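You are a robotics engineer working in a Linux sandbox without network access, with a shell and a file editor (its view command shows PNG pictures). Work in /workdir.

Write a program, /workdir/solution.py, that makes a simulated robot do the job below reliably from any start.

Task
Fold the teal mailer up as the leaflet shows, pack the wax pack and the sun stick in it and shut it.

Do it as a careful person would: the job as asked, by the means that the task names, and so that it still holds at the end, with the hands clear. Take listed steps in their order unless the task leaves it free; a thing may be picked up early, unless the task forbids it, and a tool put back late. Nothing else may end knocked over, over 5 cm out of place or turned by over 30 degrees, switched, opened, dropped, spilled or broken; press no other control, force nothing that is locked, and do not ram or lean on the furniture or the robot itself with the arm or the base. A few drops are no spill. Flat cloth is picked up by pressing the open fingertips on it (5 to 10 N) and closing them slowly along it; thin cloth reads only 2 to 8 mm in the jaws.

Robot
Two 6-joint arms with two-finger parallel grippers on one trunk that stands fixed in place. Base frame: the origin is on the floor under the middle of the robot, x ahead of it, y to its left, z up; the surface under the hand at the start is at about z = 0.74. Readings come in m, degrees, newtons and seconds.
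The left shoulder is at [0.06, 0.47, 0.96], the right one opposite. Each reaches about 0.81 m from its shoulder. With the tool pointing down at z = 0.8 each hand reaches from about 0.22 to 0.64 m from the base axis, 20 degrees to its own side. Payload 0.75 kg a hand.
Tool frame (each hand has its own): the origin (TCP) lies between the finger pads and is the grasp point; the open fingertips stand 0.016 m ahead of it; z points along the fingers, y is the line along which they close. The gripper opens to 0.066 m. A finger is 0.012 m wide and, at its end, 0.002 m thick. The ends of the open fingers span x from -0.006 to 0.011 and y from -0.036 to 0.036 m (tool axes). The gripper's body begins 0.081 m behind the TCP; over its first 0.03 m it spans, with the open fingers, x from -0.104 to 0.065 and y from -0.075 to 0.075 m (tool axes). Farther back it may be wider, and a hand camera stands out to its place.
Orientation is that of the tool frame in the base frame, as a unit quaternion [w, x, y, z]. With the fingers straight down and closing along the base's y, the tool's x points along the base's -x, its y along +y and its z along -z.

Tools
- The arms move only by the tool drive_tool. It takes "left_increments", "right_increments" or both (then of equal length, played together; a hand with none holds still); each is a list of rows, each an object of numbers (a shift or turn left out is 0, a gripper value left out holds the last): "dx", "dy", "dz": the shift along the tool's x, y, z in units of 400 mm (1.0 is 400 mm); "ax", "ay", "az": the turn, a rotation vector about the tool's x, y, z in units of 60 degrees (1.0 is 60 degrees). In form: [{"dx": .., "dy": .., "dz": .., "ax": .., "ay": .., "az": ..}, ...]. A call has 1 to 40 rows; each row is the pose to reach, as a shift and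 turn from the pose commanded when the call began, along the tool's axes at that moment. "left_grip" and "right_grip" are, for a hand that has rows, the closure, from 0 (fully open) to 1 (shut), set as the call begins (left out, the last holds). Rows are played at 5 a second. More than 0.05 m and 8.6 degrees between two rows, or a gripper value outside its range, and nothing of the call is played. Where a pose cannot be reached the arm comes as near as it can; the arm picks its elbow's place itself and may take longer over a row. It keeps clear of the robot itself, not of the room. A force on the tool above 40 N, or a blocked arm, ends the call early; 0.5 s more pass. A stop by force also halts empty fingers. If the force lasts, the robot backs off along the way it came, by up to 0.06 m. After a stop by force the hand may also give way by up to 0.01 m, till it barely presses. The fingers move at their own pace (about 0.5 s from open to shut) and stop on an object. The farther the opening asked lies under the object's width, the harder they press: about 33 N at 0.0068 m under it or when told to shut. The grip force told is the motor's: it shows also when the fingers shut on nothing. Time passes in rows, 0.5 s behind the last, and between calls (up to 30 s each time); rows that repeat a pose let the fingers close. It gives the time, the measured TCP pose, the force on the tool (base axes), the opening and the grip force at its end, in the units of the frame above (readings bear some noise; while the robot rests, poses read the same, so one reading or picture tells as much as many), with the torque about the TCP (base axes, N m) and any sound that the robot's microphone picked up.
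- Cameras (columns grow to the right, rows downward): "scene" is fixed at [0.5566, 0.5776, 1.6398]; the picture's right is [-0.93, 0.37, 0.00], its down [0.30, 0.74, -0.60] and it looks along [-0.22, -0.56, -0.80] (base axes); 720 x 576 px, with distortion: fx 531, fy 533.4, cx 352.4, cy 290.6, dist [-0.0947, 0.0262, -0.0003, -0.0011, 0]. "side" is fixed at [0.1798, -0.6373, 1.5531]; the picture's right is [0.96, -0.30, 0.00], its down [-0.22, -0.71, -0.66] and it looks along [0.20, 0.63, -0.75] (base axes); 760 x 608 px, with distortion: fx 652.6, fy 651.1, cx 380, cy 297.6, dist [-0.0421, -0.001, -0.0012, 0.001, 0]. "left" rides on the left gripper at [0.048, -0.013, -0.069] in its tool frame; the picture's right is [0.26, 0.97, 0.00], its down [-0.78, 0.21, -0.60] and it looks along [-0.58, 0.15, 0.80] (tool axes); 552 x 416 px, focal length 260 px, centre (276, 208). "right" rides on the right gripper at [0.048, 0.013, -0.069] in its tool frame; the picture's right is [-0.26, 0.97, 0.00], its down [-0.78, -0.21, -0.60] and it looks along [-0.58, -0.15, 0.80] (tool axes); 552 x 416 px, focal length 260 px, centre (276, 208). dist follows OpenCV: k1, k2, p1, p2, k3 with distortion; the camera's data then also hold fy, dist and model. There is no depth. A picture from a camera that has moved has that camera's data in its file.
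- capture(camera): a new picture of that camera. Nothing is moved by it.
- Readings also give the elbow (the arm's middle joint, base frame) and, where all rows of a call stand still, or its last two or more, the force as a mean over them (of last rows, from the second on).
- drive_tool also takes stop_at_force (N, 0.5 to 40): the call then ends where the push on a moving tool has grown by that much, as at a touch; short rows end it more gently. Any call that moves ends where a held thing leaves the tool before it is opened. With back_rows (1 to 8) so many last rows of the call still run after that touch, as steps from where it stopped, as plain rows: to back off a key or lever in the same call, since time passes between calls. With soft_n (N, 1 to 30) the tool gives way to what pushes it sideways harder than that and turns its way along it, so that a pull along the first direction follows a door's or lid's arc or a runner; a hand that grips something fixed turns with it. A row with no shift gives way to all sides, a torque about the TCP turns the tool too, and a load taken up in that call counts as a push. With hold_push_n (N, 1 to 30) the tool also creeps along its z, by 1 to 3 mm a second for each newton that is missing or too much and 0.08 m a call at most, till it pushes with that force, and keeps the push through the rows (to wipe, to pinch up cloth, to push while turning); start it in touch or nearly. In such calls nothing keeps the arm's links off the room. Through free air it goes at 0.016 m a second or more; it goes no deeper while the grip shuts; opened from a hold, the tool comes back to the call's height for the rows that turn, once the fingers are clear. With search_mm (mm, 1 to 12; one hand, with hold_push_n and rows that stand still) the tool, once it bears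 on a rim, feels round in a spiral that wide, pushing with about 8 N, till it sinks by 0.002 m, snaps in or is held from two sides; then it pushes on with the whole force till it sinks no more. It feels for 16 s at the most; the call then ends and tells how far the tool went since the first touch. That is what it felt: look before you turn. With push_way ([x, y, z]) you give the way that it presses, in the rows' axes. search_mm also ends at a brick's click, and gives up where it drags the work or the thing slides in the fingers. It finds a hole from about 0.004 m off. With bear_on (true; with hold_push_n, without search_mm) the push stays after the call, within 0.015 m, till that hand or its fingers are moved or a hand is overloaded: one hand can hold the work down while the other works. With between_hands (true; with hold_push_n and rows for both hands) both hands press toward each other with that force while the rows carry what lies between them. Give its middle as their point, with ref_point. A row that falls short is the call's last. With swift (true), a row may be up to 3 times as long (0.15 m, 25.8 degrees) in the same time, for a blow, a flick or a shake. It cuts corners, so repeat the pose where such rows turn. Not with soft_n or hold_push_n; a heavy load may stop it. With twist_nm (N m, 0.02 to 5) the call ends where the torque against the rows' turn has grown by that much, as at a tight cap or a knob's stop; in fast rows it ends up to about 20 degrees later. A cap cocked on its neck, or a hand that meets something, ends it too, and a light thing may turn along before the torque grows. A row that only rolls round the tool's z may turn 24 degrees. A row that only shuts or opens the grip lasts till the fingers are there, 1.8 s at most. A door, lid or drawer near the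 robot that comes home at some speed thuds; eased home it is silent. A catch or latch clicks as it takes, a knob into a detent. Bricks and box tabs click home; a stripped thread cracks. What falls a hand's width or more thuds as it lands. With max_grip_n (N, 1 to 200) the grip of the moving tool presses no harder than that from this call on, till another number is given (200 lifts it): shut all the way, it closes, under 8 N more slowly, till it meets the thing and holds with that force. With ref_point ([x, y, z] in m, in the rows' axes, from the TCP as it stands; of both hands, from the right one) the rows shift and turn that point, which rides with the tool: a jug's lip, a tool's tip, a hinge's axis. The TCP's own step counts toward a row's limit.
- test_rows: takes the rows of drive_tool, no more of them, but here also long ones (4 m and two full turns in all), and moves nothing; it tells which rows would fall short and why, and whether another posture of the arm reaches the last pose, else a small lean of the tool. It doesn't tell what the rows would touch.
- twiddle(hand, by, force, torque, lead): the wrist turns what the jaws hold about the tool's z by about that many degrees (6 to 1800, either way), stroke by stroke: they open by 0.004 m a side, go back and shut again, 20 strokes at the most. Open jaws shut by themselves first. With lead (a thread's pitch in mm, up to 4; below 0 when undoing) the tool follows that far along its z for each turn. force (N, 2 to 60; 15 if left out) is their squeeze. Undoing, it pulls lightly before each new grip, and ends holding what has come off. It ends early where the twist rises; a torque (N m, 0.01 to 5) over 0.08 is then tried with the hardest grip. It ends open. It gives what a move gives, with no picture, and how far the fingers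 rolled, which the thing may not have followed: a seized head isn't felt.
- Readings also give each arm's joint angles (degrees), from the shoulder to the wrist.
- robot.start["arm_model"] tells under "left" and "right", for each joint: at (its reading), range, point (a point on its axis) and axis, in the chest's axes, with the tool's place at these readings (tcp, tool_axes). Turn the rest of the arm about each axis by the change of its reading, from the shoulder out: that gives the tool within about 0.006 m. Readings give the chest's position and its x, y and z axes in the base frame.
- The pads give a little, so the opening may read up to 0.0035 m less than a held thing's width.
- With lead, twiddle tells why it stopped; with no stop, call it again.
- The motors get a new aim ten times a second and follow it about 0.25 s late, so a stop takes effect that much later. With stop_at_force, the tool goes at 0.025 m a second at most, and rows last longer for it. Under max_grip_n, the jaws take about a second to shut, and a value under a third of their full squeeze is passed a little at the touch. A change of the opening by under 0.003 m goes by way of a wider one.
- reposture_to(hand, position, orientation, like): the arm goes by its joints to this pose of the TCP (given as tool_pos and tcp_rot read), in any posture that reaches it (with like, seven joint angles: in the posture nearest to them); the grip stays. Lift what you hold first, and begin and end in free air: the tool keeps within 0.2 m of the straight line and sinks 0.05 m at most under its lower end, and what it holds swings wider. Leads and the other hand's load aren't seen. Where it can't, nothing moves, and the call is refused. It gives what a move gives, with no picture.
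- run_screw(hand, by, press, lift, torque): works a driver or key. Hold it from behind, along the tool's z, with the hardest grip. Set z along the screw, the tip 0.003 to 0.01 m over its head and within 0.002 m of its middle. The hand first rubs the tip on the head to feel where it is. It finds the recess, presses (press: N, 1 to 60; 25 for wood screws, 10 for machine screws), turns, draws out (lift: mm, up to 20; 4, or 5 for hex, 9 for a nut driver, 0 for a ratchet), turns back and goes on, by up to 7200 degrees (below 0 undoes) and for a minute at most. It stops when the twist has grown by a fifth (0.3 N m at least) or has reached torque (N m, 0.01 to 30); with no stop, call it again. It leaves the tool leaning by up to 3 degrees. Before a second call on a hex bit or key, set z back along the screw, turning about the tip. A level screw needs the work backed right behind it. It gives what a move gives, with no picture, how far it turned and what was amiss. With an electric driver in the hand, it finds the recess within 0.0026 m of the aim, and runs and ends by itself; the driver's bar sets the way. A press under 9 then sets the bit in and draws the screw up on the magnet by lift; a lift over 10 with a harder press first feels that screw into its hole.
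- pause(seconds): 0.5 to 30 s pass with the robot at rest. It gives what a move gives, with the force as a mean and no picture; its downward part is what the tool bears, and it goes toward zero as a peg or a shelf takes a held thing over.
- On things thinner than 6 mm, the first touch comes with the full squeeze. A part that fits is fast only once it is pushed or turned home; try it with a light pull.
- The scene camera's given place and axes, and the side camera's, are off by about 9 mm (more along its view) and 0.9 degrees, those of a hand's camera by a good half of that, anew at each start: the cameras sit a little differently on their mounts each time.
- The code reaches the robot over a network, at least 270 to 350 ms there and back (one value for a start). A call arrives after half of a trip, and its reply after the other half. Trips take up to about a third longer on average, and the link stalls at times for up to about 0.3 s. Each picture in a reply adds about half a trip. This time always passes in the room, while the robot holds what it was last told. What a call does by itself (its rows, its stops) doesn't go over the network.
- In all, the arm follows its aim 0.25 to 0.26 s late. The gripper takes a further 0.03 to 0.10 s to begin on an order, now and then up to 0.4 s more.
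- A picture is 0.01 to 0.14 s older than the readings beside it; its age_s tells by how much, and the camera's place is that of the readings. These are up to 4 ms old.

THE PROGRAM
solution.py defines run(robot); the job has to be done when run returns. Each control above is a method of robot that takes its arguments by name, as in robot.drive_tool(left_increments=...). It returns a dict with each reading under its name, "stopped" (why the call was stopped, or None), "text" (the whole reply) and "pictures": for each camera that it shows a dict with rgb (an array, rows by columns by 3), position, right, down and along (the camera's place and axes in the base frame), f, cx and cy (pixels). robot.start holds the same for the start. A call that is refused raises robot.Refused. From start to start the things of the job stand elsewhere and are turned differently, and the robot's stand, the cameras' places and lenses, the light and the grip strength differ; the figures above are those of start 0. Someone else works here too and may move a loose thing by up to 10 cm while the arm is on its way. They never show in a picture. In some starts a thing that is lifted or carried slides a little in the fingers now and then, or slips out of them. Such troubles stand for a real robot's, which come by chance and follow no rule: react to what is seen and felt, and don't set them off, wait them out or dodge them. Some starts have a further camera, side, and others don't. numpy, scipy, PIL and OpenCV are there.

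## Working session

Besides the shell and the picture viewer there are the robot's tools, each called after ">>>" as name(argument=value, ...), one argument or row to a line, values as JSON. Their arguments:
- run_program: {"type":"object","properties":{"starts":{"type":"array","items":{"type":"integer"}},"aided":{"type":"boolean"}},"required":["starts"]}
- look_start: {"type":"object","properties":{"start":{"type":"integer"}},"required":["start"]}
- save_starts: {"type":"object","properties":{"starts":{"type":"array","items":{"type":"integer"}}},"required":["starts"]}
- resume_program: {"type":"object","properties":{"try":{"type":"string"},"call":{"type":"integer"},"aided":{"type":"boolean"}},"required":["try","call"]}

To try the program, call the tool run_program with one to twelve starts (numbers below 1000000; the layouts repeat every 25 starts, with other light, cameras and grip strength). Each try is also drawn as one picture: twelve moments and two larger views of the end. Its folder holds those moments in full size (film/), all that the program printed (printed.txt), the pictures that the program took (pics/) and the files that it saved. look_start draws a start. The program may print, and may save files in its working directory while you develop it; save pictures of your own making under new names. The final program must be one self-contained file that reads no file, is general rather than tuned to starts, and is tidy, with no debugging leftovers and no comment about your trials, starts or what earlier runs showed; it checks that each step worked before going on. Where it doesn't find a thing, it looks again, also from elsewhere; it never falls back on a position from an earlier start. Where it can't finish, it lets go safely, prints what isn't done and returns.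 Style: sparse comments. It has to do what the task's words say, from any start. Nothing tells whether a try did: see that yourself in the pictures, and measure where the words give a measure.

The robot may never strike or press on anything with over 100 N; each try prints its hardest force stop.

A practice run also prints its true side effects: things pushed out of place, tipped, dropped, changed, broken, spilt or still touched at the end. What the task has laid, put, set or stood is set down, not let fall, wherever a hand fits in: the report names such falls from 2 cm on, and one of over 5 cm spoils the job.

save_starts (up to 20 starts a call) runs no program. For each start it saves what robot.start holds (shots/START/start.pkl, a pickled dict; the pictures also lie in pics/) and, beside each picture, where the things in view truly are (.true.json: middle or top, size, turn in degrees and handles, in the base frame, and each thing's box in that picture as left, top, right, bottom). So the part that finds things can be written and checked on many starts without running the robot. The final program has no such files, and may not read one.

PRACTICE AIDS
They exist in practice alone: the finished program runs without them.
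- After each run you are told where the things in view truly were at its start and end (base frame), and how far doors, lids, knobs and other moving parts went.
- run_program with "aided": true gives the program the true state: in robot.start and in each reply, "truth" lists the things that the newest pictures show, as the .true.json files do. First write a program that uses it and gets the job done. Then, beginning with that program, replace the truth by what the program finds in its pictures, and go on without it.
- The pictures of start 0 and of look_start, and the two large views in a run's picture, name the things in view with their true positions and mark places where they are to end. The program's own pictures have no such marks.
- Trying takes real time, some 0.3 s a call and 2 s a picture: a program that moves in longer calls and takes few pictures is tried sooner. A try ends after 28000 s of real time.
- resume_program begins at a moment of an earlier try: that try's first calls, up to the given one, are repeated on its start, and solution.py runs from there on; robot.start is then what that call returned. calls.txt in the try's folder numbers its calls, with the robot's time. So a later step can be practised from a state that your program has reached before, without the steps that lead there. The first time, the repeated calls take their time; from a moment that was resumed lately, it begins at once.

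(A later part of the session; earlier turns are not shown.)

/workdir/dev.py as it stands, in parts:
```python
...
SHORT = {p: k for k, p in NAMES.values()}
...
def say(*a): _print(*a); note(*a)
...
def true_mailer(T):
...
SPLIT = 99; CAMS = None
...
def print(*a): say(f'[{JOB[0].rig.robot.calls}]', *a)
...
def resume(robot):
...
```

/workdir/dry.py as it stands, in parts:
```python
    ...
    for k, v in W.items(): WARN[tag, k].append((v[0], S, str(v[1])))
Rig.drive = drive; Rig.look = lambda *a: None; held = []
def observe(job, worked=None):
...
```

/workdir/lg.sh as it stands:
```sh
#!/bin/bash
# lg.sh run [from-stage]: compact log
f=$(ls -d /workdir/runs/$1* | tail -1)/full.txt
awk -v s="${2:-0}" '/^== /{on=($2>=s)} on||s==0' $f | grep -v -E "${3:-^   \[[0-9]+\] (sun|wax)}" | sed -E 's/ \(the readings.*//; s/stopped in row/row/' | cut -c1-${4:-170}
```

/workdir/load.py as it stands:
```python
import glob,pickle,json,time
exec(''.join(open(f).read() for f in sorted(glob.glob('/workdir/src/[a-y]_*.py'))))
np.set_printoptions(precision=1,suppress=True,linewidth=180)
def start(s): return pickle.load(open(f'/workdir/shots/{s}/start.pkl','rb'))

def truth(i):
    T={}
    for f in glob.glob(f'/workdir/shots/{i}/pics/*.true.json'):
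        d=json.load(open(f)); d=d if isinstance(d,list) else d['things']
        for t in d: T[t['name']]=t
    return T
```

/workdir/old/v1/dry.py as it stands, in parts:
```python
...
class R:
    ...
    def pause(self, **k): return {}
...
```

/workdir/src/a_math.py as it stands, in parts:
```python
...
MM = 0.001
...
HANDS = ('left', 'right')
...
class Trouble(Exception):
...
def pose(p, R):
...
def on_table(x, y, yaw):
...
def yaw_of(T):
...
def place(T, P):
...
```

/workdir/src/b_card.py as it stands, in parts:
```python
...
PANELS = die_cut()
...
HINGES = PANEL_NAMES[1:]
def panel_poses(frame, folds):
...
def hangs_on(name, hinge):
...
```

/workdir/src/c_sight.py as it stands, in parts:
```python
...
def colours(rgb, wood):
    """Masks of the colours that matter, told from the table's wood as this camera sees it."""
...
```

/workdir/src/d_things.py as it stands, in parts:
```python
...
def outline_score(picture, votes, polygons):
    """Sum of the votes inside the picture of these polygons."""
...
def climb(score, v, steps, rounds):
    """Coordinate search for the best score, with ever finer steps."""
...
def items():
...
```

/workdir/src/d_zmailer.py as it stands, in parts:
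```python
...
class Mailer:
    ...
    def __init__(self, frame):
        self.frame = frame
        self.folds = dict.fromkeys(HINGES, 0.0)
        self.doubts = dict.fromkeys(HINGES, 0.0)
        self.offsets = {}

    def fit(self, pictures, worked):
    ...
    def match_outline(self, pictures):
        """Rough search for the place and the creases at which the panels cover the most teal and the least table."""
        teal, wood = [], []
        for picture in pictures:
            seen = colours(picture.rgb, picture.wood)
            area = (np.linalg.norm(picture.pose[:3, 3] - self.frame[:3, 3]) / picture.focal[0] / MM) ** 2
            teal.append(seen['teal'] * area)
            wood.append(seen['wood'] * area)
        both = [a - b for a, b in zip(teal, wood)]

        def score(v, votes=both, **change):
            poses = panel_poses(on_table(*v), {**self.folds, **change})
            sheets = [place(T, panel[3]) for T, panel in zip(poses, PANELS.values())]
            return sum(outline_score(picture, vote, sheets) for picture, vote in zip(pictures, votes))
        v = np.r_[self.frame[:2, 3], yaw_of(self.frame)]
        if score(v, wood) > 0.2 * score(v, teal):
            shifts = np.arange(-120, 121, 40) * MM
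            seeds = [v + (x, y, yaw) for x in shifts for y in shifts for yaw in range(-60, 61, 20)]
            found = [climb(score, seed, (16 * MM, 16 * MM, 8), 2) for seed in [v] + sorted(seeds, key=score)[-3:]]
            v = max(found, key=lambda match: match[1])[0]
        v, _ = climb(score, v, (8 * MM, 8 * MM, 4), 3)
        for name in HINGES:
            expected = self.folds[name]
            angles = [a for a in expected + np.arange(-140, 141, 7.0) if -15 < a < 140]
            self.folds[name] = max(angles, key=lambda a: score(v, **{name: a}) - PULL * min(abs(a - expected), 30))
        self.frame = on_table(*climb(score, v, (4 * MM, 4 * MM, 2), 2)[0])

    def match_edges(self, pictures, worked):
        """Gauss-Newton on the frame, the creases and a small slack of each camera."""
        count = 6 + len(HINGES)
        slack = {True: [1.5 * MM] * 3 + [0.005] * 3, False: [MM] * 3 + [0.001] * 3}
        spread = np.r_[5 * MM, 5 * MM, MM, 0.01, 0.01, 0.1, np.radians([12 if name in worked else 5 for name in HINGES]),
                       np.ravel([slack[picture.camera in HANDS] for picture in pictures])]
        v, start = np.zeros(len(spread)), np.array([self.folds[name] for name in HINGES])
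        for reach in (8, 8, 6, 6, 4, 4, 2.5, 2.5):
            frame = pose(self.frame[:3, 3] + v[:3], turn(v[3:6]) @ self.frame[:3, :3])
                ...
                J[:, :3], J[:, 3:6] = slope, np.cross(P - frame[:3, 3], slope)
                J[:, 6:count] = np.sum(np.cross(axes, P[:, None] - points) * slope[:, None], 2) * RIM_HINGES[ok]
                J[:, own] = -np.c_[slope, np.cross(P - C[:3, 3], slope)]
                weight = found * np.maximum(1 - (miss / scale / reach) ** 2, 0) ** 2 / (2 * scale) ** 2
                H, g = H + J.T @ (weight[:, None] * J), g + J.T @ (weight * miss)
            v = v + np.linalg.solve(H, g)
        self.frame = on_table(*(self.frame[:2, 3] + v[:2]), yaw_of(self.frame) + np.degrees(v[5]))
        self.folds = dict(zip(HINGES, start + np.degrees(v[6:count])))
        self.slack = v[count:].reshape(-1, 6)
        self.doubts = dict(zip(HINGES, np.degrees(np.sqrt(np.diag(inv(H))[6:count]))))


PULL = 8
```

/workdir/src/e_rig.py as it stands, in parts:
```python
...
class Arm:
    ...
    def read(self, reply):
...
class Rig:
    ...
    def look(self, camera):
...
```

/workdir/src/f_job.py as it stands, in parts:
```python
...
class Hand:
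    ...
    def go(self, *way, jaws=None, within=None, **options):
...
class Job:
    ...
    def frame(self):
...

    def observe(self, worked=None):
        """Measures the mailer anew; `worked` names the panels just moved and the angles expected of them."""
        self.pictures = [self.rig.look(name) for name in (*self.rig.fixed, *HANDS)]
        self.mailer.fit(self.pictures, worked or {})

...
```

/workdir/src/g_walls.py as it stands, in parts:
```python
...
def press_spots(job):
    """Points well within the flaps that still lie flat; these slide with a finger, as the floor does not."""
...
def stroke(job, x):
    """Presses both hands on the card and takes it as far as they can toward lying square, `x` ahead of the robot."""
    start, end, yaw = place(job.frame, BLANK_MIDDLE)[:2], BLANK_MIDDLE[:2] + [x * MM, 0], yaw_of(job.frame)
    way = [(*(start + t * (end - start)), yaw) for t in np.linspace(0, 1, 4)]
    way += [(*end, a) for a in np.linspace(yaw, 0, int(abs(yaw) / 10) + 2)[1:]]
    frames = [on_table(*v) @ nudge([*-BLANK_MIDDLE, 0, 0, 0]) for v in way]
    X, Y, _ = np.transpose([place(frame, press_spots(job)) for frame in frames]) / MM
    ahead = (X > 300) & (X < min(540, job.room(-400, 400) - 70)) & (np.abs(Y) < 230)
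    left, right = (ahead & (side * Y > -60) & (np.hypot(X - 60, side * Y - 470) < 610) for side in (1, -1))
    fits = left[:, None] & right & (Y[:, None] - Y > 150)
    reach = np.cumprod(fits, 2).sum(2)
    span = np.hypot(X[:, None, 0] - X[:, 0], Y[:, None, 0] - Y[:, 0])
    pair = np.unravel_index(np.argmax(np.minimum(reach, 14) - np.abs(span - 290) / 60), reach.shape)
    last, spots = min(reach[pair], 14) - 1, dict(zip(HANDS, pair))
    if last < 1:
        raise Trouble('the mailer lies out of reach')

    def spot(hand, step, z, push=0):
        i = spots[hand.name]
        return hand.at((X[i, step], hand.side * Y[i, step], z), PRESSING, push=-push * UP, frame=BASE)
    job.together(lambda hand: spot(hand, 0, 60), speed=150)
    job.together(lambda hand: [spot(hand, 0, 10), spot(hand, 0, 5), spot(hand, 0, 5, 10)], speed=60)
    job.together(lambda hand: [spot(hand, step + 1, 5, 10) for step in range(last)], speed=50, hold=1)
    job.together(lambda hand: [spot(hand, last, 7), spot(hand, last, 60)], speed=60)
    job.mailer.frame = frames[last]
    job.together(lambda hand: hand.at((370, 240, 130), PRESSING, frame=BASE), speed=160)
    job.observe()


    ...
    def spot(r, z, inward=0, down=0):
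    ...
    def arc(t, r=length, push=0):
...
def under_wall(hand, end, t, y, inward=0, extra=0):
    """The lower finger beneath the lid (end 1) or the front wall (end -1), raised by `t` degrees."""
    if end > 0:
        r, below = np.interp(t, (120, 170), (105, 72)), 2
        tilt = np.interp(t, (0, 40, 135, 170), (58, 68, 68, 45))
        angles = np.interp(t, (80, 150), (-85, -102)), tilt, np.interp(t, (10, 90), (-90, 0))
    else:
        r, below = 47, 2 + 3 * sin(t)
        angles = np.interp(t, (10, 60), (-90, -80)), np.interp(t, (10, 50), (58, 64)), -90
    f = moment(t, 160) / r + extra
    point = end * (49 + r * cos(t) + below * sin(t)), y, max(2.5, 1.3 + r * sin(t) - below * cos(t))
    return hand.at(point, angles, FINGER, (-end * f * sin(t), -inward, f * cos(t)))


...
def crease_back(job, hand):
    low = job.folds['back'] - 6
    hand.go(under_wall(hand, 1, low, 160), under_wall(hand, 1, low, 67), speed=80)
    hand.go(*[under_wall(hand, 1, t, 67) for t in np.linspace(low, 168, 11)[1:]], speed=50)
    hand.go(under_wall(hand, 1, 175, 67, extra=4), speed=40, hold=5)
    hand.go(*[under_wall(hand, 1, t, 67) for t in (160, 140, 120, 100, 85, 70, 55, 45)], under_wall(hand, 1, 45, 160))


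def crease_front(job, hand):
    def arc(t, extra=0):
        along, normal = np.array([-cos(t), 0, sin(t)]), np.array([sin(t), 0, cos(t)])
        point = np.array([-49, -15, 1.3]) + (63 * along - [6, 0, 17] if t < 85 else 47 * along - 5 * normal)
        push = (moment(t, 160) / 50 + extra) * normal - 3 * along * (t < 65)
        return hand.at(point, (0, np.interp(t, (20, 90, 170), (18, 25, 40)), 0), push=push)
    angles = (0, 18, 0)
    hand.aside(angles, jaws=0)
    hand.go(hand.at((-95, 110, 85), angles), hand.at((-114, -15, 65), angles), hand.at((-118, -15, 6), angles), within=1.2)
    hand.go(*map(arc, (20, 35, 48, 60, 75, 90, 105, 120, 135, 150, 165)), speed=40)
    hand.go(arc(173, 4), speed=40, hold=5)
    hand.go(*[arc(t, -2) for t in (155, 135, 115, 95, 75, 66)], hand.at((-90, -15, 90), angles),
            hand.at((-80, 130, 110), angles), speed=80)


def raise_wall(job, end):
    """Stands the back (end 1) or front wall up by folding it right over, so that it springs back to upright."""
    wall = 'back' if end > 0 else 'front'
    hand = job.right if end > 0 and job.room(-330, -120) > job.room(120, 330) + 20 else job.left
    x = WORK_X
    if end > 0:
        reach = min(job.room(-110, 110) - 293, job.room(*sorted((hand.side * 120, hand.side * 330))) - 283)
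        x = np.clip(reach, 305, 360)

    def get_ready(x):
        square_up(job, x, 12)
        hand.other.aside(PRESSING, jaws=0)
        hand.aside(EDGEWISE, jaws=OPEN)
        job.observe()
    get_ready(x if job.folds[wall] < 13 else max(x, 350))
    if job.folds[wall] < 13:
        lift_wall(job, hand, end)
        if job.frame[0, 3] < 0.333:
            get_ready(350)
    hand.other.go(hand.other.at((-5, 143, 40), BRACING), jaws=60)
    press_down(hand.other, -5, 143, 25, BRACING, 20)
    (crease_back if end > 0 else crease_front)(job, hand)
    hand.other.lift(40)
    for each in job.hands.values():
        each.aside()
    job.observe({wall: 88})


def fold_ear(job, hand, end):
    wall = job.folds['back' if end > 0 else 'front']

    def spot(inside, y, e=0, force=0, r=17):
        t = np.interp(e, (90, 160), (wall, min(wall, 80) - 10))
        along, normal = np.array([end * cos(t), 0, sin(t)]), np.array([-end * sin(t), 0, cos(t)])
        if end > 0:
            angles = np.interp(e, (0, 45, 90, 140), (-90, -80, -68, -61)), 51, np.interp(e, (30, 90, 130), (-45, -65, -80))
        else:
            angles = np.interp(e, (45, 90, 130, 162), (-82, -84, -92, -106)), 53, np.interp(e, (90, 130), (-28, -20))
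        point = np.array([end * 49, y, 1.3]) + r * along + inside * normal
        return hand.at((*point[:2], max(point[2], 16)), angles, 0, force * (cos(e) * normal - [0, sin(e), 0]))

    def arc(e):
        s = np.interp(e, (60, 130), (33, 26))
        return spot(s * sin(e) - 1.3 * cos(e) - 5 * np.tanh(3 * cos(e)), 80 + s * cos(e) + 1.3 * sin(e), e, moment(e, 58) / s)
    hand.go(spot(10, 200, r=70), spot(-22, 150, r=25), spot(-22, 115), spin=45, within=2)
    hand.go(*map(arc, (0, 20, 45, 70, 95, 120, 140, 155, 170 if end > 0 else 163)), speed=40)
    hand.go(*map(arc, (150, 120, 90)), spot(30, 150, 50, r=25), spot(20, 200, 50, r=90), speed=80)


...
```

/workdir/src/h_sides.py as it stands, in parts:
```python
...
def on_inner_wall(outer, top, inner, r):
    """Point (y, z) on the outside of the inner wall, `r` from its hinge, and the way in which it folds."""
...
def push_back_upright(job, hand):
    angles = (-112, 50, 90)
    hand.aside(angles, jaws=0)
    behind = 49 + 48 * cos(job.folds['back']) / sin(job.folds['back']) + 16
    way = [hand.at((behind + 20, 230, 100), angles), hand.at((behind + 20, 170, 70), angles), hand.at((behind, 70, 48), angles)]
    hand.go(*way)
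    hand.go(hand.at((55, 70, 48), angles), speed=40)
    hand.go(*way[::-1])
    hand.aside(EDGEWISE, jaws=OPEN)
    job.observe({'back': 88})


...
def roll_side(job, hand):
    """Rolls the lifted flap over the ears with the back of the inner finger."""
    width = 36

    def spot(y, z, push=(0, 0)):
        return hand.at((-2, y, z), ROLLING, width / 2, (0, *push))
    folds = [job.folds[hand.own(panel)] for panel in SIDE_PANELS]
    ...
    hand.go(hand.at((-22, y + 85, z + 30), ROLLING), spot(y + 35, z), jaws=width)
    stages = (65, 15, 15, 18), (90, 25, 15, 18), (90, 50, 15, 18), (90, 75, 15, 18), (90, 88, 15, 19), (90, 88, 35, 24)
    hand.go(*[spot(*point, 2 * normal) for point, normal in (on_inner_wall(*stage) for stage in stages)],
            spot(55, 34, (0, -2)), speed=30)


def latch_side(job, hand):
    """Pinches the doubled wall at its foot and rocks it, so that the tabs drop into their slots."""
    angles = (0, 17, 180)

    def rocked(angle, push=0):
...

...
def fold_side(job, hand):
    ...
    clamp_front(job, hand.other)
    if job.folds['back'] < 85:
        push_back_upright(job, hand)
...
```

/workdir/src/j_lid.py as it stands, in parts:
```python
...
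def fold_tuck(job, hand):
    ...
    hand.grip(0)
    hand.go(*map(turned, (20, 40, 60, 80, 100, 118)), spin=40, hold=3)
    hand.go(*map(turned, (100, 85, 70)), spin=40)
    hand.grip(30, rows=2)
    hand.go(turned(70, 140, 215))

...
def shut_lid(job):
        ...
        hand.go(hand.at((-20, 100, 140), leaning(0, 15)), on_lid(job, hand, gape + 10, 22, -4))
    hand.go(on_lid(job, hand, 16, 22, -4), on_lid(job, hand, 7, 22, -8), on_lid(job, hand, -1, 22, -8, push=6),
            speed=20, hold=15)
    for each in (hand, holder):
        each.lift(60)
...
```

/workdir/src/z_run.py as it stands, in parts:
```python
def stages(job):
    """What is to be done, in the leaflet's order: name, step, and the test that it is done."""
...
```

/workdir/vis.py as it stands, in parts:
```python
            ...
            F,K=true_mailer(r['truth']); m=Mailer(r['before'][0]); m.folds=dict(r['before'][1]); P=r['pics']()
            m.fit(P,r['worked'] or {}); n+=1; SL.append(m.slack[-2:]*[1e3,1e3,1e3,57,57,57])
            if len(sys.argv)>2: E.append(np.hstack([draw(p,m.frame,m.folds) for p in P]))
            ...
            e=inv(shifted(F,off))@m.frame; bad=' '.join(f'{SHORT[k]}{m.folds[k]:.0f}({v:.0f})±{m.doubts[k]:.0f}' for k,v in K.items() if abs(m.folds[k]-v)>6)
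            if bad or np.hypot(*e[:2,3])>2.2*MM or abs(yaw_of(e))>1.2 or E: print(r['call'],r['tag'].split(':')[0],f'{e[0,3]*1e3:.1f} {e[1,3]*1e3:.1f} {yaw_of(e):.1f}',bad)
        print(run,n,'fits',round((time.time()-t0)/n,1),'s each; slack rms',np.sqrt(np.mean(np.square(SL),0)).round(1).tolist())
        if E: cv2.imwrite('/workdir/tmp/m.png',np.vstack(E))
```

```bash
cd /workdir; python3 - <<'E'
p='src/d_zmailer.py'; s=open(p).read()
a=s.index('        teal, wood = [], []'); b=s.index('    def match_edges')
s=s[:a]+'''        votes, teal = [], 0
        for picture in pictures:
            seen = colours(picture.rgb, picture.wood)
            area = (np.linalg.norm(picture.pose[:3, 3] - self.frame[:3, 3]) / picture.focal[0] / MM) ** 2
            votes.append((seen['teal'] - seen['wood']) * area)
            teal += seen['teal'].sum() * area

        def score(v, folds=self.folds, without=None):
            poses = panel_poses(on_table(*v), folds)
            sheets = [place(T, PANELS[name][3]) for T, name in zip(poses, PANELS) if not hangs_on(name, without)]
            return sum(outline_score(picture, vote, sheets) for picture, vote in zip(pictures, votes))

        def surprise(name, angle):
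            return 8 * min(abs(angle - self.folds[name]), 30)

        def refined(v, rounds):
            folds = dict(self.folds)
            for _ in range(rounds):
                for name in HINGES:
                    angles = [a for a in self.folds[name] + np.arange(-140, 141, 7.0) if -25 < a < 140]
                    folds[name] = max(angles, key=lambda a: score(v, {**folds, name: a}) - surprise(name, a))
                v, best = climb(partial(score, folds=folds), v, (6 * MM, 6 * MM, 3), 3)
            return best - 4 * sum(surprise(*fold) for fold in folds.items()), v, folds
        start = np.r_[self.frame[:2, 3], yaw_of(self.frame)]
        found = [refined(climb(score, start, (8 * MM, 8 * MM, 4), 3)[0], 1)]
        self.quality = found[0][0] / teal
        if found[0][0] < QUALITY * teal:
            shifts = np.arange(-120, 121, 40) * MM
            seeds = [start + (x, y, yaw) for x in shifts for y in shifts for yaw in range(-60, 61, 20)]
            found.append(refined(start, 2))
            for rough in (score, partial(score, without='back')):
                places = [climb(rough, seed, (16 * MM, 16 * MM, 8), 3) for seed in [start] + sorted(seeds, key=rough)[-3:]]
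                found.append(refined(max(places, key=lambda match: match[1])[0], 2))
        _, v, self.folds = max(found, key=lambda match: match[0])
        self.frame = on_table(*v)

'''+s[b:]
s=s.replace("PULL = 8\n","QUALITY = 0.75\n").replace("        self.offsets = {}\n","").replace("        self.slack = v[count:].reshape(-1, 6)\n","")
open(p,'w').write(s)
p='vis.py'; s=open(p).read()
s=s.replace("SL.append(m.slack[-2:]*[1e3,1e3,1e3,57,57,57])","SL.append(m.quality)").replace("'s each; slack rms',np.sqrt(np.mean(np.square(SL),0)).round(1).tolist()","'s each; quality',np.sort(np.round(SL,2)).tolist()").replace("print(r['call'],r['tag']","print(r['call'],f'{m.quality:.2f}',r['tag']")
open(p,'w').write(s)
p='src/g_walls.py'; s=open(p).read()
s=s.replace("""np.linspace(low, 168, 11)[1:]], speed=50)
    hand.go(under_wall(hand, 1, 175, 67, extra=4), speed=40, hold=5)
    hand.go(*[under_wall(hand, 1, t, 67) for t in (160, 140, 120, 100, 85, 70, 55, 45)], under_wall(hand, 1, 45, 160))
""","""np.linspace(low, 142, 9)[1:]], speed=50)
    hand.go(under_wall(hand, 1, 148, 67, extra=6), speed=40, hold=30)
    hand.go(*[under_wall(hand, 1, t, 67) for t in (140, 120, 100, 85, 70, 60)], under_wall(hand, 1, 60, 160))
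""")
s=s.replace("""        tilt = np.interp(t, (0, 40, 135, 170), (58, 68, 68, 45))
        angles = np.interp(t, (80, 150), (-85, -102)), tilt, np.interp(t, (10, 90), (-90, 0))
""","""        angles = np.interp(t, (80, 150), (-85, -102)), np.interp(t, (0, 40), (58, 68)), np.interp(t, (10, 90), (-90, 0))
""").replace("np.interp(t, (120, 170), (105, 72))","np.interp(t, (100, 145), (105, 80))")
s=s.replace("(0, np.interp(t, (20, 90, 170), (18, 25, 40)), 0)","(0, np.interp(t, (20, 90), (18, 25)), 0)")
s=s.replace("""120, 135, 150, 165)), speed=40)
    hand.go(arc(173, 4), speed=40, hold=5)
    hand.go(*[arc(t, -2) for t in (155, 135, 115, 95, 75, 66)]""","""120, 135, 146)), speed=40)
    hand.go(arc(148, 6), speed=40, hold=30)
    hand.go(*[arc(t, -2) for t in (135, 115, 95, 75, 66)]""")
s=s.replace("job.observe({wall: 88})","job.observe({wall: 79})")
s=s.replace("(wall, min(wall, 80) - 10))","(wall, min(wall, 62)))")
s=s.replace("    X, Y, _ = np.transpose([place(frame, press_spots(job)) for frame in frames]) / MM\n","    if len(spots := press_spots(job)) < 2:\n        raise Trouble('no flap is left to press on')\n    X, Y, _ = np.transpose([place(frame, spots) for frame in frames]) / MM\n")
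s=s.replace("last, spots = min(reach[pair], 14) - 1, dict(zip(HANDS, pair))","last = min(reach[pair], 14) - 1").replace("i = spots[hand.name]","i = pair[HANDS.index(hand.name)]")
open(p,'w').write(s)
p='src/h_sides.py'; s=open(p).read()
s=s.replace("""    stages = (65, 15, 15, 18), (90, 25, 15, 18), (90, 50, 15, 18), (90, 75, 15, 18), (90, 88, 15, 19), (90, 88, 35, 24)
    hand.go(*[spot(*point, 2 * normal) for point, normal in (on_inner_wall(*stage) for stage in stages)],
            spot(55, 34, (0, -2)), speed=30)
""","""    stages = {(65, 15, 15, 18): 2, (90, 25, 15, 15): 3, (90, 55, 15, 10): 4, (90, 80, 15, 8): 6, (90, 95, 20, 8): 8,
              (90, 92, 30, 16): 4, (90, 90, 40, 24): 2}
    way = [(*on_inner_wall(*stage), force) for stage, force in stages.items()]
    hand.go(*[spot(*point, force * normal) for point, normal, force in way], spot(55, 34, (0, -2)), speed=25)
""").replace("if job.folds['back'] < 85:","if job.folds['back'] < 77:").replace("job.observe({'back': 88})","job.observe({'back': 81})")
open(p,'w').write(s)
E
cat > x1.py <<'E'
WATCH=["roll_side","latch_side"]; SPLIT=1
def run(robot):
    job = resume(robot); roll_side(job, job.right); latch_side(job, job.right)
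E
./build.py x1.py 048 roll_sider; (python3 vis.py 049_start3,049_start6 > tmp/v1.txt 2>&1 &) ; (python3 vis.py 045_start6,046 > tmp/v2.txt 2>&1 &)
```

```text
048_start3 call 572
```

>>> resume_program(
  try="048_start3",
  call=572,
  aided=true,
)

```text
start 3: the program ran to its end; ended at 1108 s after 54 calls; force stops 0; side effects: guest mailer front is still touched; picture: runs/050_start3/film.png
truly, at the start (base frame, m): teal mailer middle [0.505, -0.101, 0.741], turned 95.0 degrees; wax pack middle [0.518, 0.278, 0.75], turned 167.0 degrees; teal mailer inside top [0.501, -0.102, 0.743], turned 95.0 degrees; sun stick middle [0.471, -0.398, 0.749], turned 143.0 degrees; teal mailer left back ear middle [0.436, -0.209, 0.741], turned to 0.0 degrees (shut 90.0, open 0.0); teal mailer left lid wing middle [0.356, -0.21, 0.741], turned to 0.0 degrees (shut 90.0, open 0.0); teal mailer left wall top middle [0.519, -0.25, 0.741], turned to -0.0 degrees (shut 90.0, open 0.0); teal mailer left inner wall middle [0.522, -0.284, 0.741], turned to -0.0 degrees (shut 90.0, open 0.0); teal mailer left outer wall middle [0.516, -0.216, 0.741], turned to -0.0 degrees (shut 90.0, open 0.0); teal mailer back wall middle [0.425, -0.109, 0.741], turned to -0.0 degrees (shut 90.0, open 0.0); teal mailer lid middle [0.346, -0.116, 0.741], turned to -0.0 degrees (shut 90.0, open 0.0); teal mailer left front ear middle [0.593, -0.195, 0.741], turned to -0.0 degrees (shut 90.0, open 0.0); teal mailer tuck flap middle [0.272, -0.123, 0.741], turned to -0.0 degrees (shut 90.0, open 0.0); teal mailer right lid wing middle [0.338, -0.021, 0.741], turned to 0.0 degrees (shut 90.0, open 0.0); teal mailer front wall middle [0.585, -0.094, 0.741], turned to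 0.0 degrees (shut 90.0, open 0.0); teal mailer right back ear middle [0.417, -0.008, 0.741], turned to 0.0 degrees (shut 90.0, open 0.0)
truly, at the end (base frame, m): teal mailer middle [0.392, 0.004, 0.742], turned -90.0 degrees; wax pack middle [0.434, 0.433, 0.75], turned 50.0 degrees; teal mailer inside top [0.396, 0.004, 0.743], turned -90.0 degrees; sun stick middle [0.439, -0.439, 0.749], turned 130.0 degrees; teal mailer front wall middle [0.342, 0.004, 0.773], turned to 88.9 degrees (shut 90.0, open 0.0); teal mailer left front ear middle [0.364, 0.087, 0.772], turned to 82.5 degrees (shut 90.0, open 0.0); teal mailer left back ear middle [0.427, 0.087, 0.775], turned to 80.8 degrees (shut 90.0, open 0.0); teal mailer left outer wall middle [0.393, 0.119, 0.742], turned to 0.3 degrees (shut 90.0, open 0.0); teal mailer right wall top middle [0.391, -0.119, 0.794], turned to 38.8 degrees (shut 90.0, open 0.0); teal mailer back wall middle [0.447, 0.003, 0.773], turned to 78.4 degrees (shut 90.0, open 0.0); teal mailer right inner wall middle [0.391, -0.09, 0.808], turned to 69.6 degrees (shut 90.0, open 0.0); teal mailer lid middle [0.452, 0.003, 0.851], turned to 12.9 degrees (shut 90.0, open 0.0); teal mailer right front ear middle [0.363, -0.078, 0.772], turned to 85.2 degrees (shut 90.0, open 0.0); teal mailer left lid wing middle [0.448, 0.098, 0.85], turned to 11.6 degrees (shut 90.0, open 0.0); teal mailer left wall top middle [0.393, 0.154, 0.742], turned to 1.0 degrees (shut 90.0, open 0.0); teal mailer right lid wing middle [0.451, -0.092, 0.85], turned to 1.1 degrees (shut 90.0, open 0.0)
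truly, parts that move: teal mailer left back ear turns from 90 (shut) to 0 (open) degrees: 0 at the start, 0 to 81.1 on the way, 80.8 at the end; teal mailer left lid wing turns from 90 (shut) to 0 (open) degrees: 0 at the start, 0 to 13.5 on the way, 11.6 at the end; teal mailer left wall top turns from 90 (shut) to 0 (open) degrees: -0 at the start, -0 to 1.2 on the way, 1 at the end; teal mailer left inner wall turns from 90 (shut) to 0 (open) degrees: -0 at the start, -0 to 1.2 on the way, 1.1 at the end; teal mailer left outer wall turns from 90 (shut) to 0 (open) degrees: -0 at the start, -0 to 0.3 on the way, 0.3 at the end; teal mailer back wall turns from 90 (shut) to 0 (open) degrees: -0 at the start, -0 to 90 on the way, 78.4 at the end; teal mailer lid turns from 90 (shut) to 0 (open) degrees: -0 at the start, -0 to 15.6 on the way, 12.9 at the end; teal mailer left front ear turns from 90 (shut) to 0 (open) degrees: -0 at the start, -0 to 82.7 on the way, 82.5 at the end
```

```bash
cd /workdir; ./lg.sh 050 | cut -c1-150; cat tmp/v1.txt tmp/v2.txt | cut -c1-220
```

```text
     [573] roll_side:1333 r tip [-21.  257.2  89.8] miss [ 1.   1.9 -0.1] f [ 1. -1.  4.] w 35.6 F=89 lfe=83 lbe=81 ri=8 B=78 Lid=13 rfe=84 lw=12 rt=8
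     [576] roll_side:1333 r tip [ -1.4 223.5  60. ] miss [0.6 0.2 0.1] f [-3.  6.  3.] w 35.6 ro=41 | 391 4 0/0
     [579] roll_side:1337 r tip [ -3.  127.4  81.6] miss [-1.  -1.5 -1.7] f [-4.  7.  1.] w 35.9 ri=13 rt=13 ro=78 rfe=88 | 391 4 0/0
     [582] roll_side:1337 r tip [-3.2 94.3 78.7] miss [-1.2  4.6 -4.3] f [-7. 13.  4.] w 34.6 rt=30 ri=17 ro=90 rbe=91 | 391 4 0/0
     [585] roll_side:1337 r tip [-2.7 87.7 71. ] miss [-0.7  1.  -2.1] f [-6.  8.  8.] w 35.1 rt=64 | 391 4 0/0
     [588] roll_side:1337 r tip [-2.3 87.8 66.7] miss [-0.3  1.4  0.4] f [-5.  4. 12.] w 36.1 rt=68 ri=50 | 391 4 0/0
     [591] roll_side:1337 r tip [-1.9 89.8 57.7] miss [ 0.1  3.1 -4. ] f [ 1. -5.  8.] w 36.5 ri=109 | 391 4 0/0
     [594] roll_side:1337 r tip [-1.3 85.  50.6] miss [ 0.7  4.9 -6.3] f [-2.  4.  2.] w 36.2 rt=59 ri=89 | 391 4 0/0
     [597] roll_side:1337 r tip [-0.  77.5 47.3] miss [ 2.   2.3 -2.8] f [-3.  5.  4.] w 36.2 rt=55 ro=87 | 391 4 0/0
     [600] roll_side:1337 r tip [-0.6 73.5 31.7] miss [ 1.4  0.5 -2.3] f [-4.  5.  4.] w 36.2 ri=94 | 391 4 0/0
     [603] latch_side:1348 r tip [ 7.1 70.6 10. ] miss [ 1.1  0.6 -2. ] f [-7.  7.  4.] w 31.9 ri=100 rt=60 | 391 4 0/0
     [606] latch_side:1349 r tip [ 8.3 80.3  9.6] miss [ 2.3  0.3 -4.4] f [  7. -12.  -7.] w 8.4 ri=116 rt=64 | 392 4 0/0
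     [609] latch_side:1351 r tip [ 8.6 82.7  9.2] miss [ 2.6  2.7 -4.8] f [-7. 13. 11.] w 11.8 ro=90 | 392 4 0/0
     [612] latch_side:1351 r tip [ 6.5 81.4  8.3] miss [ 0.5  1.4 -5.7] f [  6. -11.  -0.] w 8.9  | 391 3 -1/0
     [615] latch_side:1351 r tip [ 8.4 84.7  7.5] miss [ 2.4  4.7 -6.4] f [-6. 13. 10.] w 15.2 ri=110 rt=70 | 392 4 0/0
     [618] latch_side:1354 r tip [ 6.7 81.7  9.1] miss [ 0.7  1.7 -4.9] f [  5. -10.  -4.] w 25.7 rt=61 | 392 4 0/0
     [621] latch_side:1355 r tip [ 6.7 82.4 80. ] miss [ 0.7  2.4 -5. ] f [ 6. -9. -4.] w 25.4 ri=70 rt=39 rbe=83 ro=52 | 392 4 0/0
     [624] latch_side:1355 r tip [-27.6 191.1 120.1] miss [2.4 1.1 0.1] f [ 5. -7. -2.] w 25.4 rfe=85 | 392 4 0/0
206 0.69 stroke 0.4 0.8 0.3 lw35(13)±2 rt-6(0)±4 lbe12(-10)±2 rw15(-1)±1 rbe13(-11)±2
049_start3 13 fits 2.9 s each; quality [0.64, 0.69, 0.84, 0.85, 0.86, 0.86, 0.88, 0.88, 0.89, 0.89, 0.9, 0.9, 0.9]
122 0.84 lift_wall 0.4 0.7 -0.4 lbe7(0)±5
172 0.59 attempt 0.7 0.8 -0.5 lw32(12)±12 rt-5(1)±8
184 0.64 attempt 0.7 0.8 -0.5 li6(0)±7 ri25(-0)±8 lt-8(-0)±7 rt-24(1)±8
196 0.63 attempt -0.1 -0.9 -0.7 rw-23(0)±12 lw134(12)±12 ri17(-0)±9 rt100(1)±8 lbe5(-11)±2 rfe84(1)±2
049_start6 12 fits 3.5 s each; quality [0.59, 0.63, 0.64, 0.81, 0.81, 0.84, 0.85, 0.86, 0.87, 0.88, 0.88, 0.89]
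341 0.74 fold_ears 1.5 -0.4 -0.5 lbe96(83)±12
355 0.86 fold_ears 1.0 0.2 -0.3 lbe96(83)±12
375 0.80 fold_ears 0.7 1.1 -0.2 lbe94(83)±4
442 0.83 fold_side 0.3 0.7 -0.5 lbe89(83)±3
045_start6 38 fits 1.6 s each; quality [0.74, 0.8, 0.81, 0.81, 0.82, 0.82, 0.82, 0.82, 0.82, 0.82, 0.82, 0.82, 0.82, 0.82, 0.82, 0.82, 0.83, 0.83, 0.83, 0.83, 0.83, 0.83, 0.83, 0.83, 0.83, 0.83, 0.84, 0.84, 0.84, 0.85, 0
Traceback (most recent call last):
  File "/workdir/vis.py", line 34, in <module>
    F,K=true_mailer(r['truth']); m=Mailer(r['before'][0]); m.folds=dict(r['before'][1]); P=r['pics']()
                                                                                           ~~~~~~~~~^^
  File "/workdir/vis.py", line 17, in pics
    p=Picture.__new__(Picture); p.__dict__.update(q); p.rgb=cv2.GaussianBlur(cv2.imread(fs[c[-1]])[...,::-1].astype(np.float32),(0,0),0.7); P.append(p)
                                                                                           ~^^^^
IndexError: list index out of range
```

```bash
cd /workdir; cat > x1.py <<'E'
def run(robot):
    job = resume(robot); hand = job.left
    def tell(tag):
        for c in ('scene', 'side'): job.rig.look(c)
        F, K = true_mailer(job.rig.robot.truth); say(tag, ' '.join(f'{SHORT[k]}={v:.1f}' for k, v in K.items() if k in ('back', 'lid', 'left back ear')), 'fz', round(hand.arm.force[2]), round(job.rig.robot.clock))
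    def arc(*ts, **k): hand.go(*[under_wall(hand, 1, t, 67) for t in ts], speed=50, **k)
    low = 25
    hand.go(under_wall(hand, 1, low, 160), under_wall(hand, 1, low, 67), speed=80); arc(40, 55, 70, 85)
    for top, extra, wait in ((140, 0, 0), (140, 0, 25), (148, 6, 0), (148, 6, 25), (155, 10, 0), (155, 10, 25)):
        arc(100, 120, 138); hand.go(under_wall(hand, 1, top, 67, extra=extra), speed=30, hold=2)
        if wait: job.rig.robot.pause(seconds=wait)
        tell(f'pressed {top} {extra} {wait}')
        arc(138, 120, 100, 85); hand.go(*[under_wall(hand, 1, t, 67, extra=-1) for t in (75, 65)], speed=25); tell('  free')
    job.rig.robot.pause(seconds=30); tell('later')
    for k in range(3):
        arc(85, 100, 120, 138); hand.go(under_wall(hand, 1, 150, 67, extra=6), speed=30, hold=2)
        arc(138, 120, 100, 85); hand.go(*[under_wall(hand, 1, t, 67, extra=-1) for t in (75, 65)], speed=25); tell('  again')
E
./build.py x1.py 049_start3 crease_backl
```

```text
049_start3 call 174
```

>>> resume_program(
  try="049_start3",
  call=174,
  aided=true,
)

```text
start 3: the program ran to its end; ended at 613 s after 74 calls; force stops 0; side effects: guest mailer left dust is still touched; guest mailer right roll is still touched; picture: runs/051_start3/film.png
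truly, at the start (base frame, m): teal mailer middle [0.505, -0.101, 0.741], turned 95.0 degrees; wax pack middle [0.518, 0.278, 0.75], turned 167.0 degrees; teal mailer inside top [0.501, -0.102, 0.743], turned 95.0 degrees; sun stick middle [0.471, -0.398, 0.749], turned 143.0 degrees; teal mailer left back ear middle [0.436, -0.209, 0.741], turned to 0.0 degrees (shut 90.0, open 0.0); teal mailer left lid wing middle [0.356, -0.21, 0.741], turned to 0.0 degrees (shut 90.0, open 0.0); teal mailer left wall top middle [0.519, -0.25, 0.741], turned to -0.0 degrees (shut 90.0, open 0.0); teal mailer left inner wall middle [0.522, -0.284, 0.741], turned to -0.0 degrees (shut 90.0, open 0.0); teal mailer left outer wall middle [0.516, -0.216, 0.741], turned to -0.0 degrees (shut 90.0, open 0.0); teal mailer back wall middle [0.425, -0.109, 0.741], turned to -0.0 degrees (shut 90.0, open 0.0); teal mailer lid middle [0.346, -0.116, 0.741], turned to -0.0 degrees (shut 90.0, open 0.0); teal mailer left front ear middle [0.593, -0.195, 0.741], turned to -0.0 degrees (shut 90.0, open 0.0); teal mailer tuck flap middle [0.272, -0.123, 0.741], turned to -0.0 degrees (shut 90.0, open 0.0); teal mailer right lid wing middle [0.338, -0.021, 0.741], turned to 0.0 degrees (shut 90.0, open 0.0); teal mailer front wall middle [0.585, -0.094, 0.741], turned to 0.0 degrees (shut 90.0, open 0.0); teal mailer right back ear middle [0.417, -0.008, 0.741], turned to 0.0 degrees (shut 90.0, open 0.0)
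truly, at the end (base frame, m): teal mailer middle [0.363, 0.022, 0.742], turned -97.0 degrees; wax pack middle [0.435, 0.437, 0.75], turned -130.0 degrees; teal mailer inside top [0.367, 0.022, 0.743], turned -97.0 degrees; sun stick middle [0.439, -0.439, 0.749], turned 131.0 degrees; teal mailer right wall top middle [0.346, -0.126, 0.741], turned to 1.0 degrees (shut 90.0, open 0.0); teal mailer left lid wing middle [0.417, 0.111, 0.851], turned to 7.2 degrees (shut 90.0, open 0.0); teal mailer right inner wall middle [0.342, -0.16, 0.742], turned to 0.1 degrees (shut 90.0, open 0.0); teal mailer right outer wall middle [0.35, -0.092, 0.741], turned to -0.2 degrees (shut 90.0, open 0.0); teal mailer lid middle [0.409, 0.017, 0.852], turned to 7.6 degrees (shut 90.0, open 0.0); teal mailer right back ear middle [0.415, -0.081, 0.771], turned to -40.6 degrees (shut 90.0, open 0.0); teal mailer left back ear middle [0.438, 0.11, 0.771], turned to -40.6 degrees (shut 90.0, open 0.0); teal mailer right front ear middle [0.273, -0.069, 0.742], turned to 1.1 degrees (shut 90.0, open 0.0); teal mailer tuck flap middle [0.401, 0.018, 0.926], turned to 0.4 degrees (shut 90.0, open 0.0); teal mailer back wall middle [0.413, 0.017, 0.773], turned to 88.1 degrees (shut 90.0, open 0.0); teal mailer right lid wing middle [0.398, -0.077, 0.851], turned to 0.2 degrees (shut 90.0, open 0.0); teal mailer left outer wall middle [0.376, 0.137, 0.742], turned to 0.0 degrees (shut 90.0, open 0.0)
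truly, parts that move: teal mailer left back ear turns from 90 (shut) to 0 (open) degrees: 0 at the start, -71.4 to 0.6 on the way, -40.6 at the end; teal mailer left lid wing turns from 90 (shut) to 0 (open) degrees: 0 at the start, 0 to 32.2 on the way, 7.2 at the end; teal mailer left wall top turns from 90 (shut) to 0 (open) degrees: -0 at the start, -0 to 0.4 on the way, 0.2 at the end; teal mailer left inner wall turns from 90 (shut) to 0 (open) degrees: -0 at the start, -0 to -0 on the way, 0 at the end; teal mailer left outer wall turns from 90 (shut) to 0 (open) degrees: -0 at the start, -0.1 to 0.1 on the way, 0 at the end; teal mailer back wall turns from 90 (shut) to 0 (open) degrees: -0 at the start, -0.1 to 99.3 on the way, 88.1 at the end; teal mailer lid turns from 90 (shut) to 0 (open) degrees: -0 at the start, -0.2 to 21.5 on the way, 7.6 at the end; teal mailer left front ear turns from 90 (shut) to 0 (open) degrees: -0 at the start, -0 to 0.1 on the way, 0.1 at the end
pressed 140 0 0 lbe=-3.6 Lid=3.8 fz 8 384
  free Lid=1.3 lbe=-1.2 B=74.1 fz 3 392
pressed 140 0 25 Lid=4.8 lbe=-5.3 fz 6 424
  free Lid=1.4 lbe=-1.1 B=80.8 fz 3 431
pressed 148 6 0 Lid=19.2 lbe=-16.7 fz 12 438
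  free Lid=7.6 lbe=-5.3 B=84.6 fz 3 445
pressed 148 6 25 Lid=17.1 lbe=-27.8 fz 12 478
  free Lid=8.2 lbe=-13.5 B=87.9 fz 3 485
pressed 155 10 0 Lid=15.9 lbe=-31.1 fz 18 492
  free Lid=8.2 lbe=-15.3 B=88.1 fz 2 500
pressed 155 10 25 Lid=5.0 lbe=-71.4 fz 19 533
  free Lid=7.6 lbe=-40.6 B=88.0 fz 3 540
later Lid=7.6 lbe=-40.5 B=87.2 fz 3 572
  again Lid=7.7 lbe=-40.6 B=88.6 fz 2 586
  again Lid=7.7 lbe=-40.6 B=88.1 fz 4 599
  again Lid=7.7 lbe=-40.6 B=88.2 fz 3 612
```

```bash
cd /workdir; python3 vis.py 049_start6 163,172,196; grep -n "attempt" runs/049_start6/full.txt | cut -c1-200
```

```text
172 0.59 attempt -2.6 1.2 -0.5 lw32(12)±12 rt-5(1)±8
196 0.63 attempt -3.5 -0.4 -0.7 rw-23(0)±12 lw134(12)±12 ri17(-0)±9 rt100(1)±8 lbe5(-11)±2 rfe84(1)±2
049_start6 2 fits 9.8 s each; quality [0.59, 0.63]
28:[159] attempt:970 F=130 B=26 Lid=27 Tk=66 lbe=-11 rbe=-11 | 369 9 -3  || err -70.5 0.1 -22.1 li+12 lw+21 rt-6 lo-5 ro-9 lfe+9
32:[172] attempt:970 F=139 B=20 Lid=39 Tk=43 | 369 9 -3  || err -66.9 6.7 -21.4 rw-27 li+8 ri+111 lt-12 lw+131 rt+106 ro+106 rfe+65
36:[184] attempt:970 F=152 Lid=44 | 369 9 -3  || err -59.3 -5.2 -18.8 rw-17 ri+104 lt-11 rt+106 lw+129 rbe+19 ro+110 rfe+67
40:[196] attempt:970 B=23 | 369 9 -3  || err -55.8 -5.6 -18.6 rw+91 lt-14 lw+123 ri+105 rt+107 ro+113 rfe+61
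```

View /workdir/tmp/m.png

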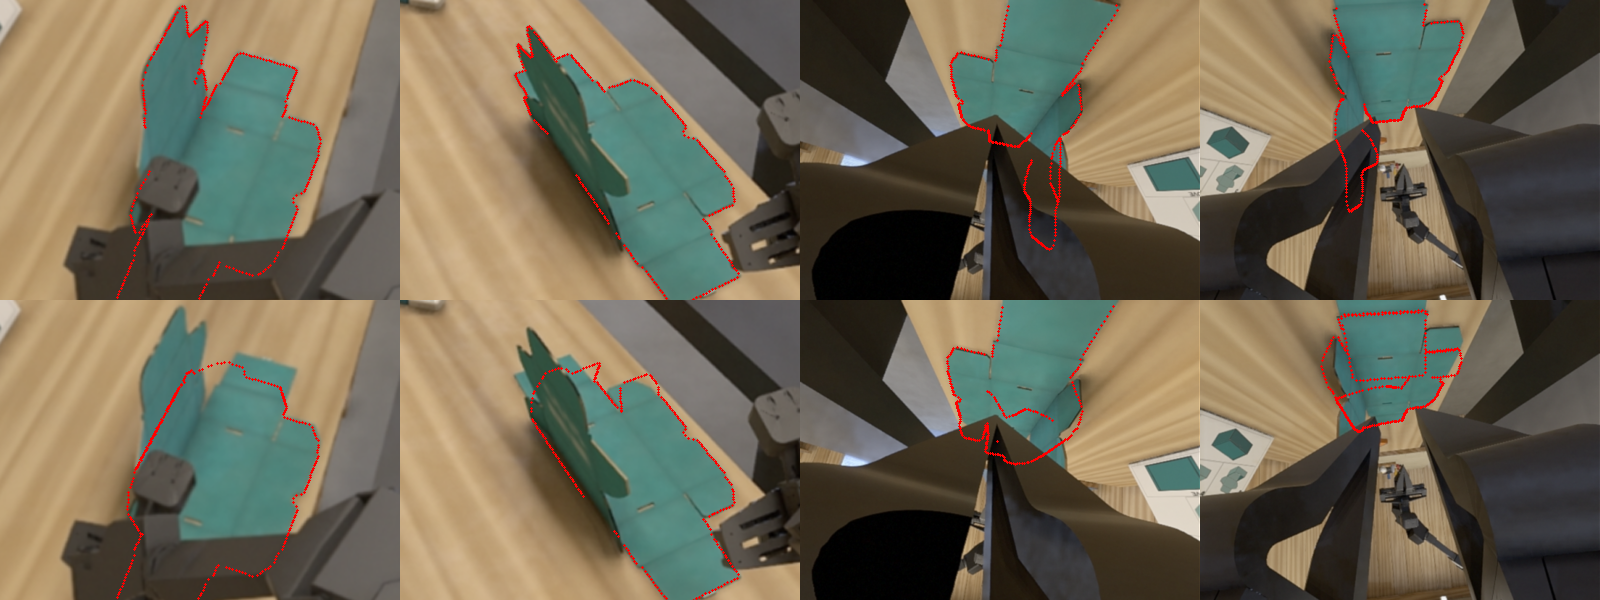

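```bash
cd /workdir; python3 - <<'E'
p='src/g_walls.py'; s=open(p).read()
s=s.replace("""np.linspace(low, 142, 9)[1:]], speed=50)
    hand.go(under_wall(hand, 1, 148, 67, extra=6), speed=40, hold=30)
""","""np.linspace(low, 138, 9)[1:]], speed=50)
    hand.go(under_wall(hand, 1, 145, 67, extra=5), speed=30)
    job.let_set(25)
""")
s=s.replace("""120, 135, 146)), speed=40)
    hand.go(arc(148, 6), speed=40, hold=30)
""","""120, 135, 144)), speed=40)
    hand.go(arc(147, 5), speed=30)
    job.let_set(25)
""")
s=s.replace("job.observe({wall: 79})","job.observe({wall: 85})").replace("(wall, min(wall, 62)))","(wall, min(wall, 68)))")
s=s.replace("170 if end > 0 else 163)), speed=40)\n","170 if end > 0 else 163)), speed=40)\n    job.let_set(10)\n")
open(p,'w').write(s)
p='src/f_job.py'; s=open(p).read()
s=s.replace("    def observe(self","""    def let_set(self, seconds):
        \"\"\"A crease that is held for a while springs back less.\"\"\"
        self.rig.robot.pause(seconds=seconds)

    def observe(self""")
open(p,'w').write(s)
p='src/h_sides.py'; s=open(p).read()
a=s.index("    stages = {(65"); b=s.index("def latch_side")
s=s[:a]+'''
    def pressing(*stage, force=2):
        point, normal = on_inner_wall(*stage)
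        return spot(*point, force * normal)
    hand.go(pressing(65, 15, 15, 18), pressing(90, 25, 15, 16), pressing(90, 52, 15, 14), pressing(90, 78, 15, 13),
            pressing(90, 95, 18, 13, force=4), speed=25)
    job.let_set(5)
    hand.go(pressing(90, 90, 35, 24), spot(55, 34, (0, -2)), speed=30)


'''+s[b:]
s=s.replace("if job.folds['back'] < 77:","if job.folds['back'] < 85:").replace("job.observe({'back': 81})","job.observe({'back': 86})")
open(p,'w').write(s)
p='src/j_lid.py'; s=open(p).read()
s=s.replace("spin=40, hold=3)\n","spin=40)\n    job.let_set(3)\n").replace("""push=6),
            speed=20, hold=15)
""","""push=6), speed=20)
    job.let_set(25)
""")
open(p,'w').write(s)
E
sed -i 's/Rig.drive = drive; /Rig.drive = drive; Job.let_set = lambda *a: None; /' dry.py; grep -n "pause" smoke.py | head -3; ./dry.py 3 5 | tail -5
./build.py 'WATCH=["fold_ear","latch_side","roll_side","pack","shut_lid","fold_wing","fold_tuck"]; ck_before("roll_side","shut_lid"); CAMS=["scene","side"]; _attempt.__defaults__=(2,)'
```

```text
13:    pause=drive_tool
3 xb=0.360 303 2488; 5 xb=0.335 289 2374; 
fold_ear:1243 hands 17 rail/rail [3, 5]
latch_side:1362 hands 17 finger/rail [3, 5]
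```

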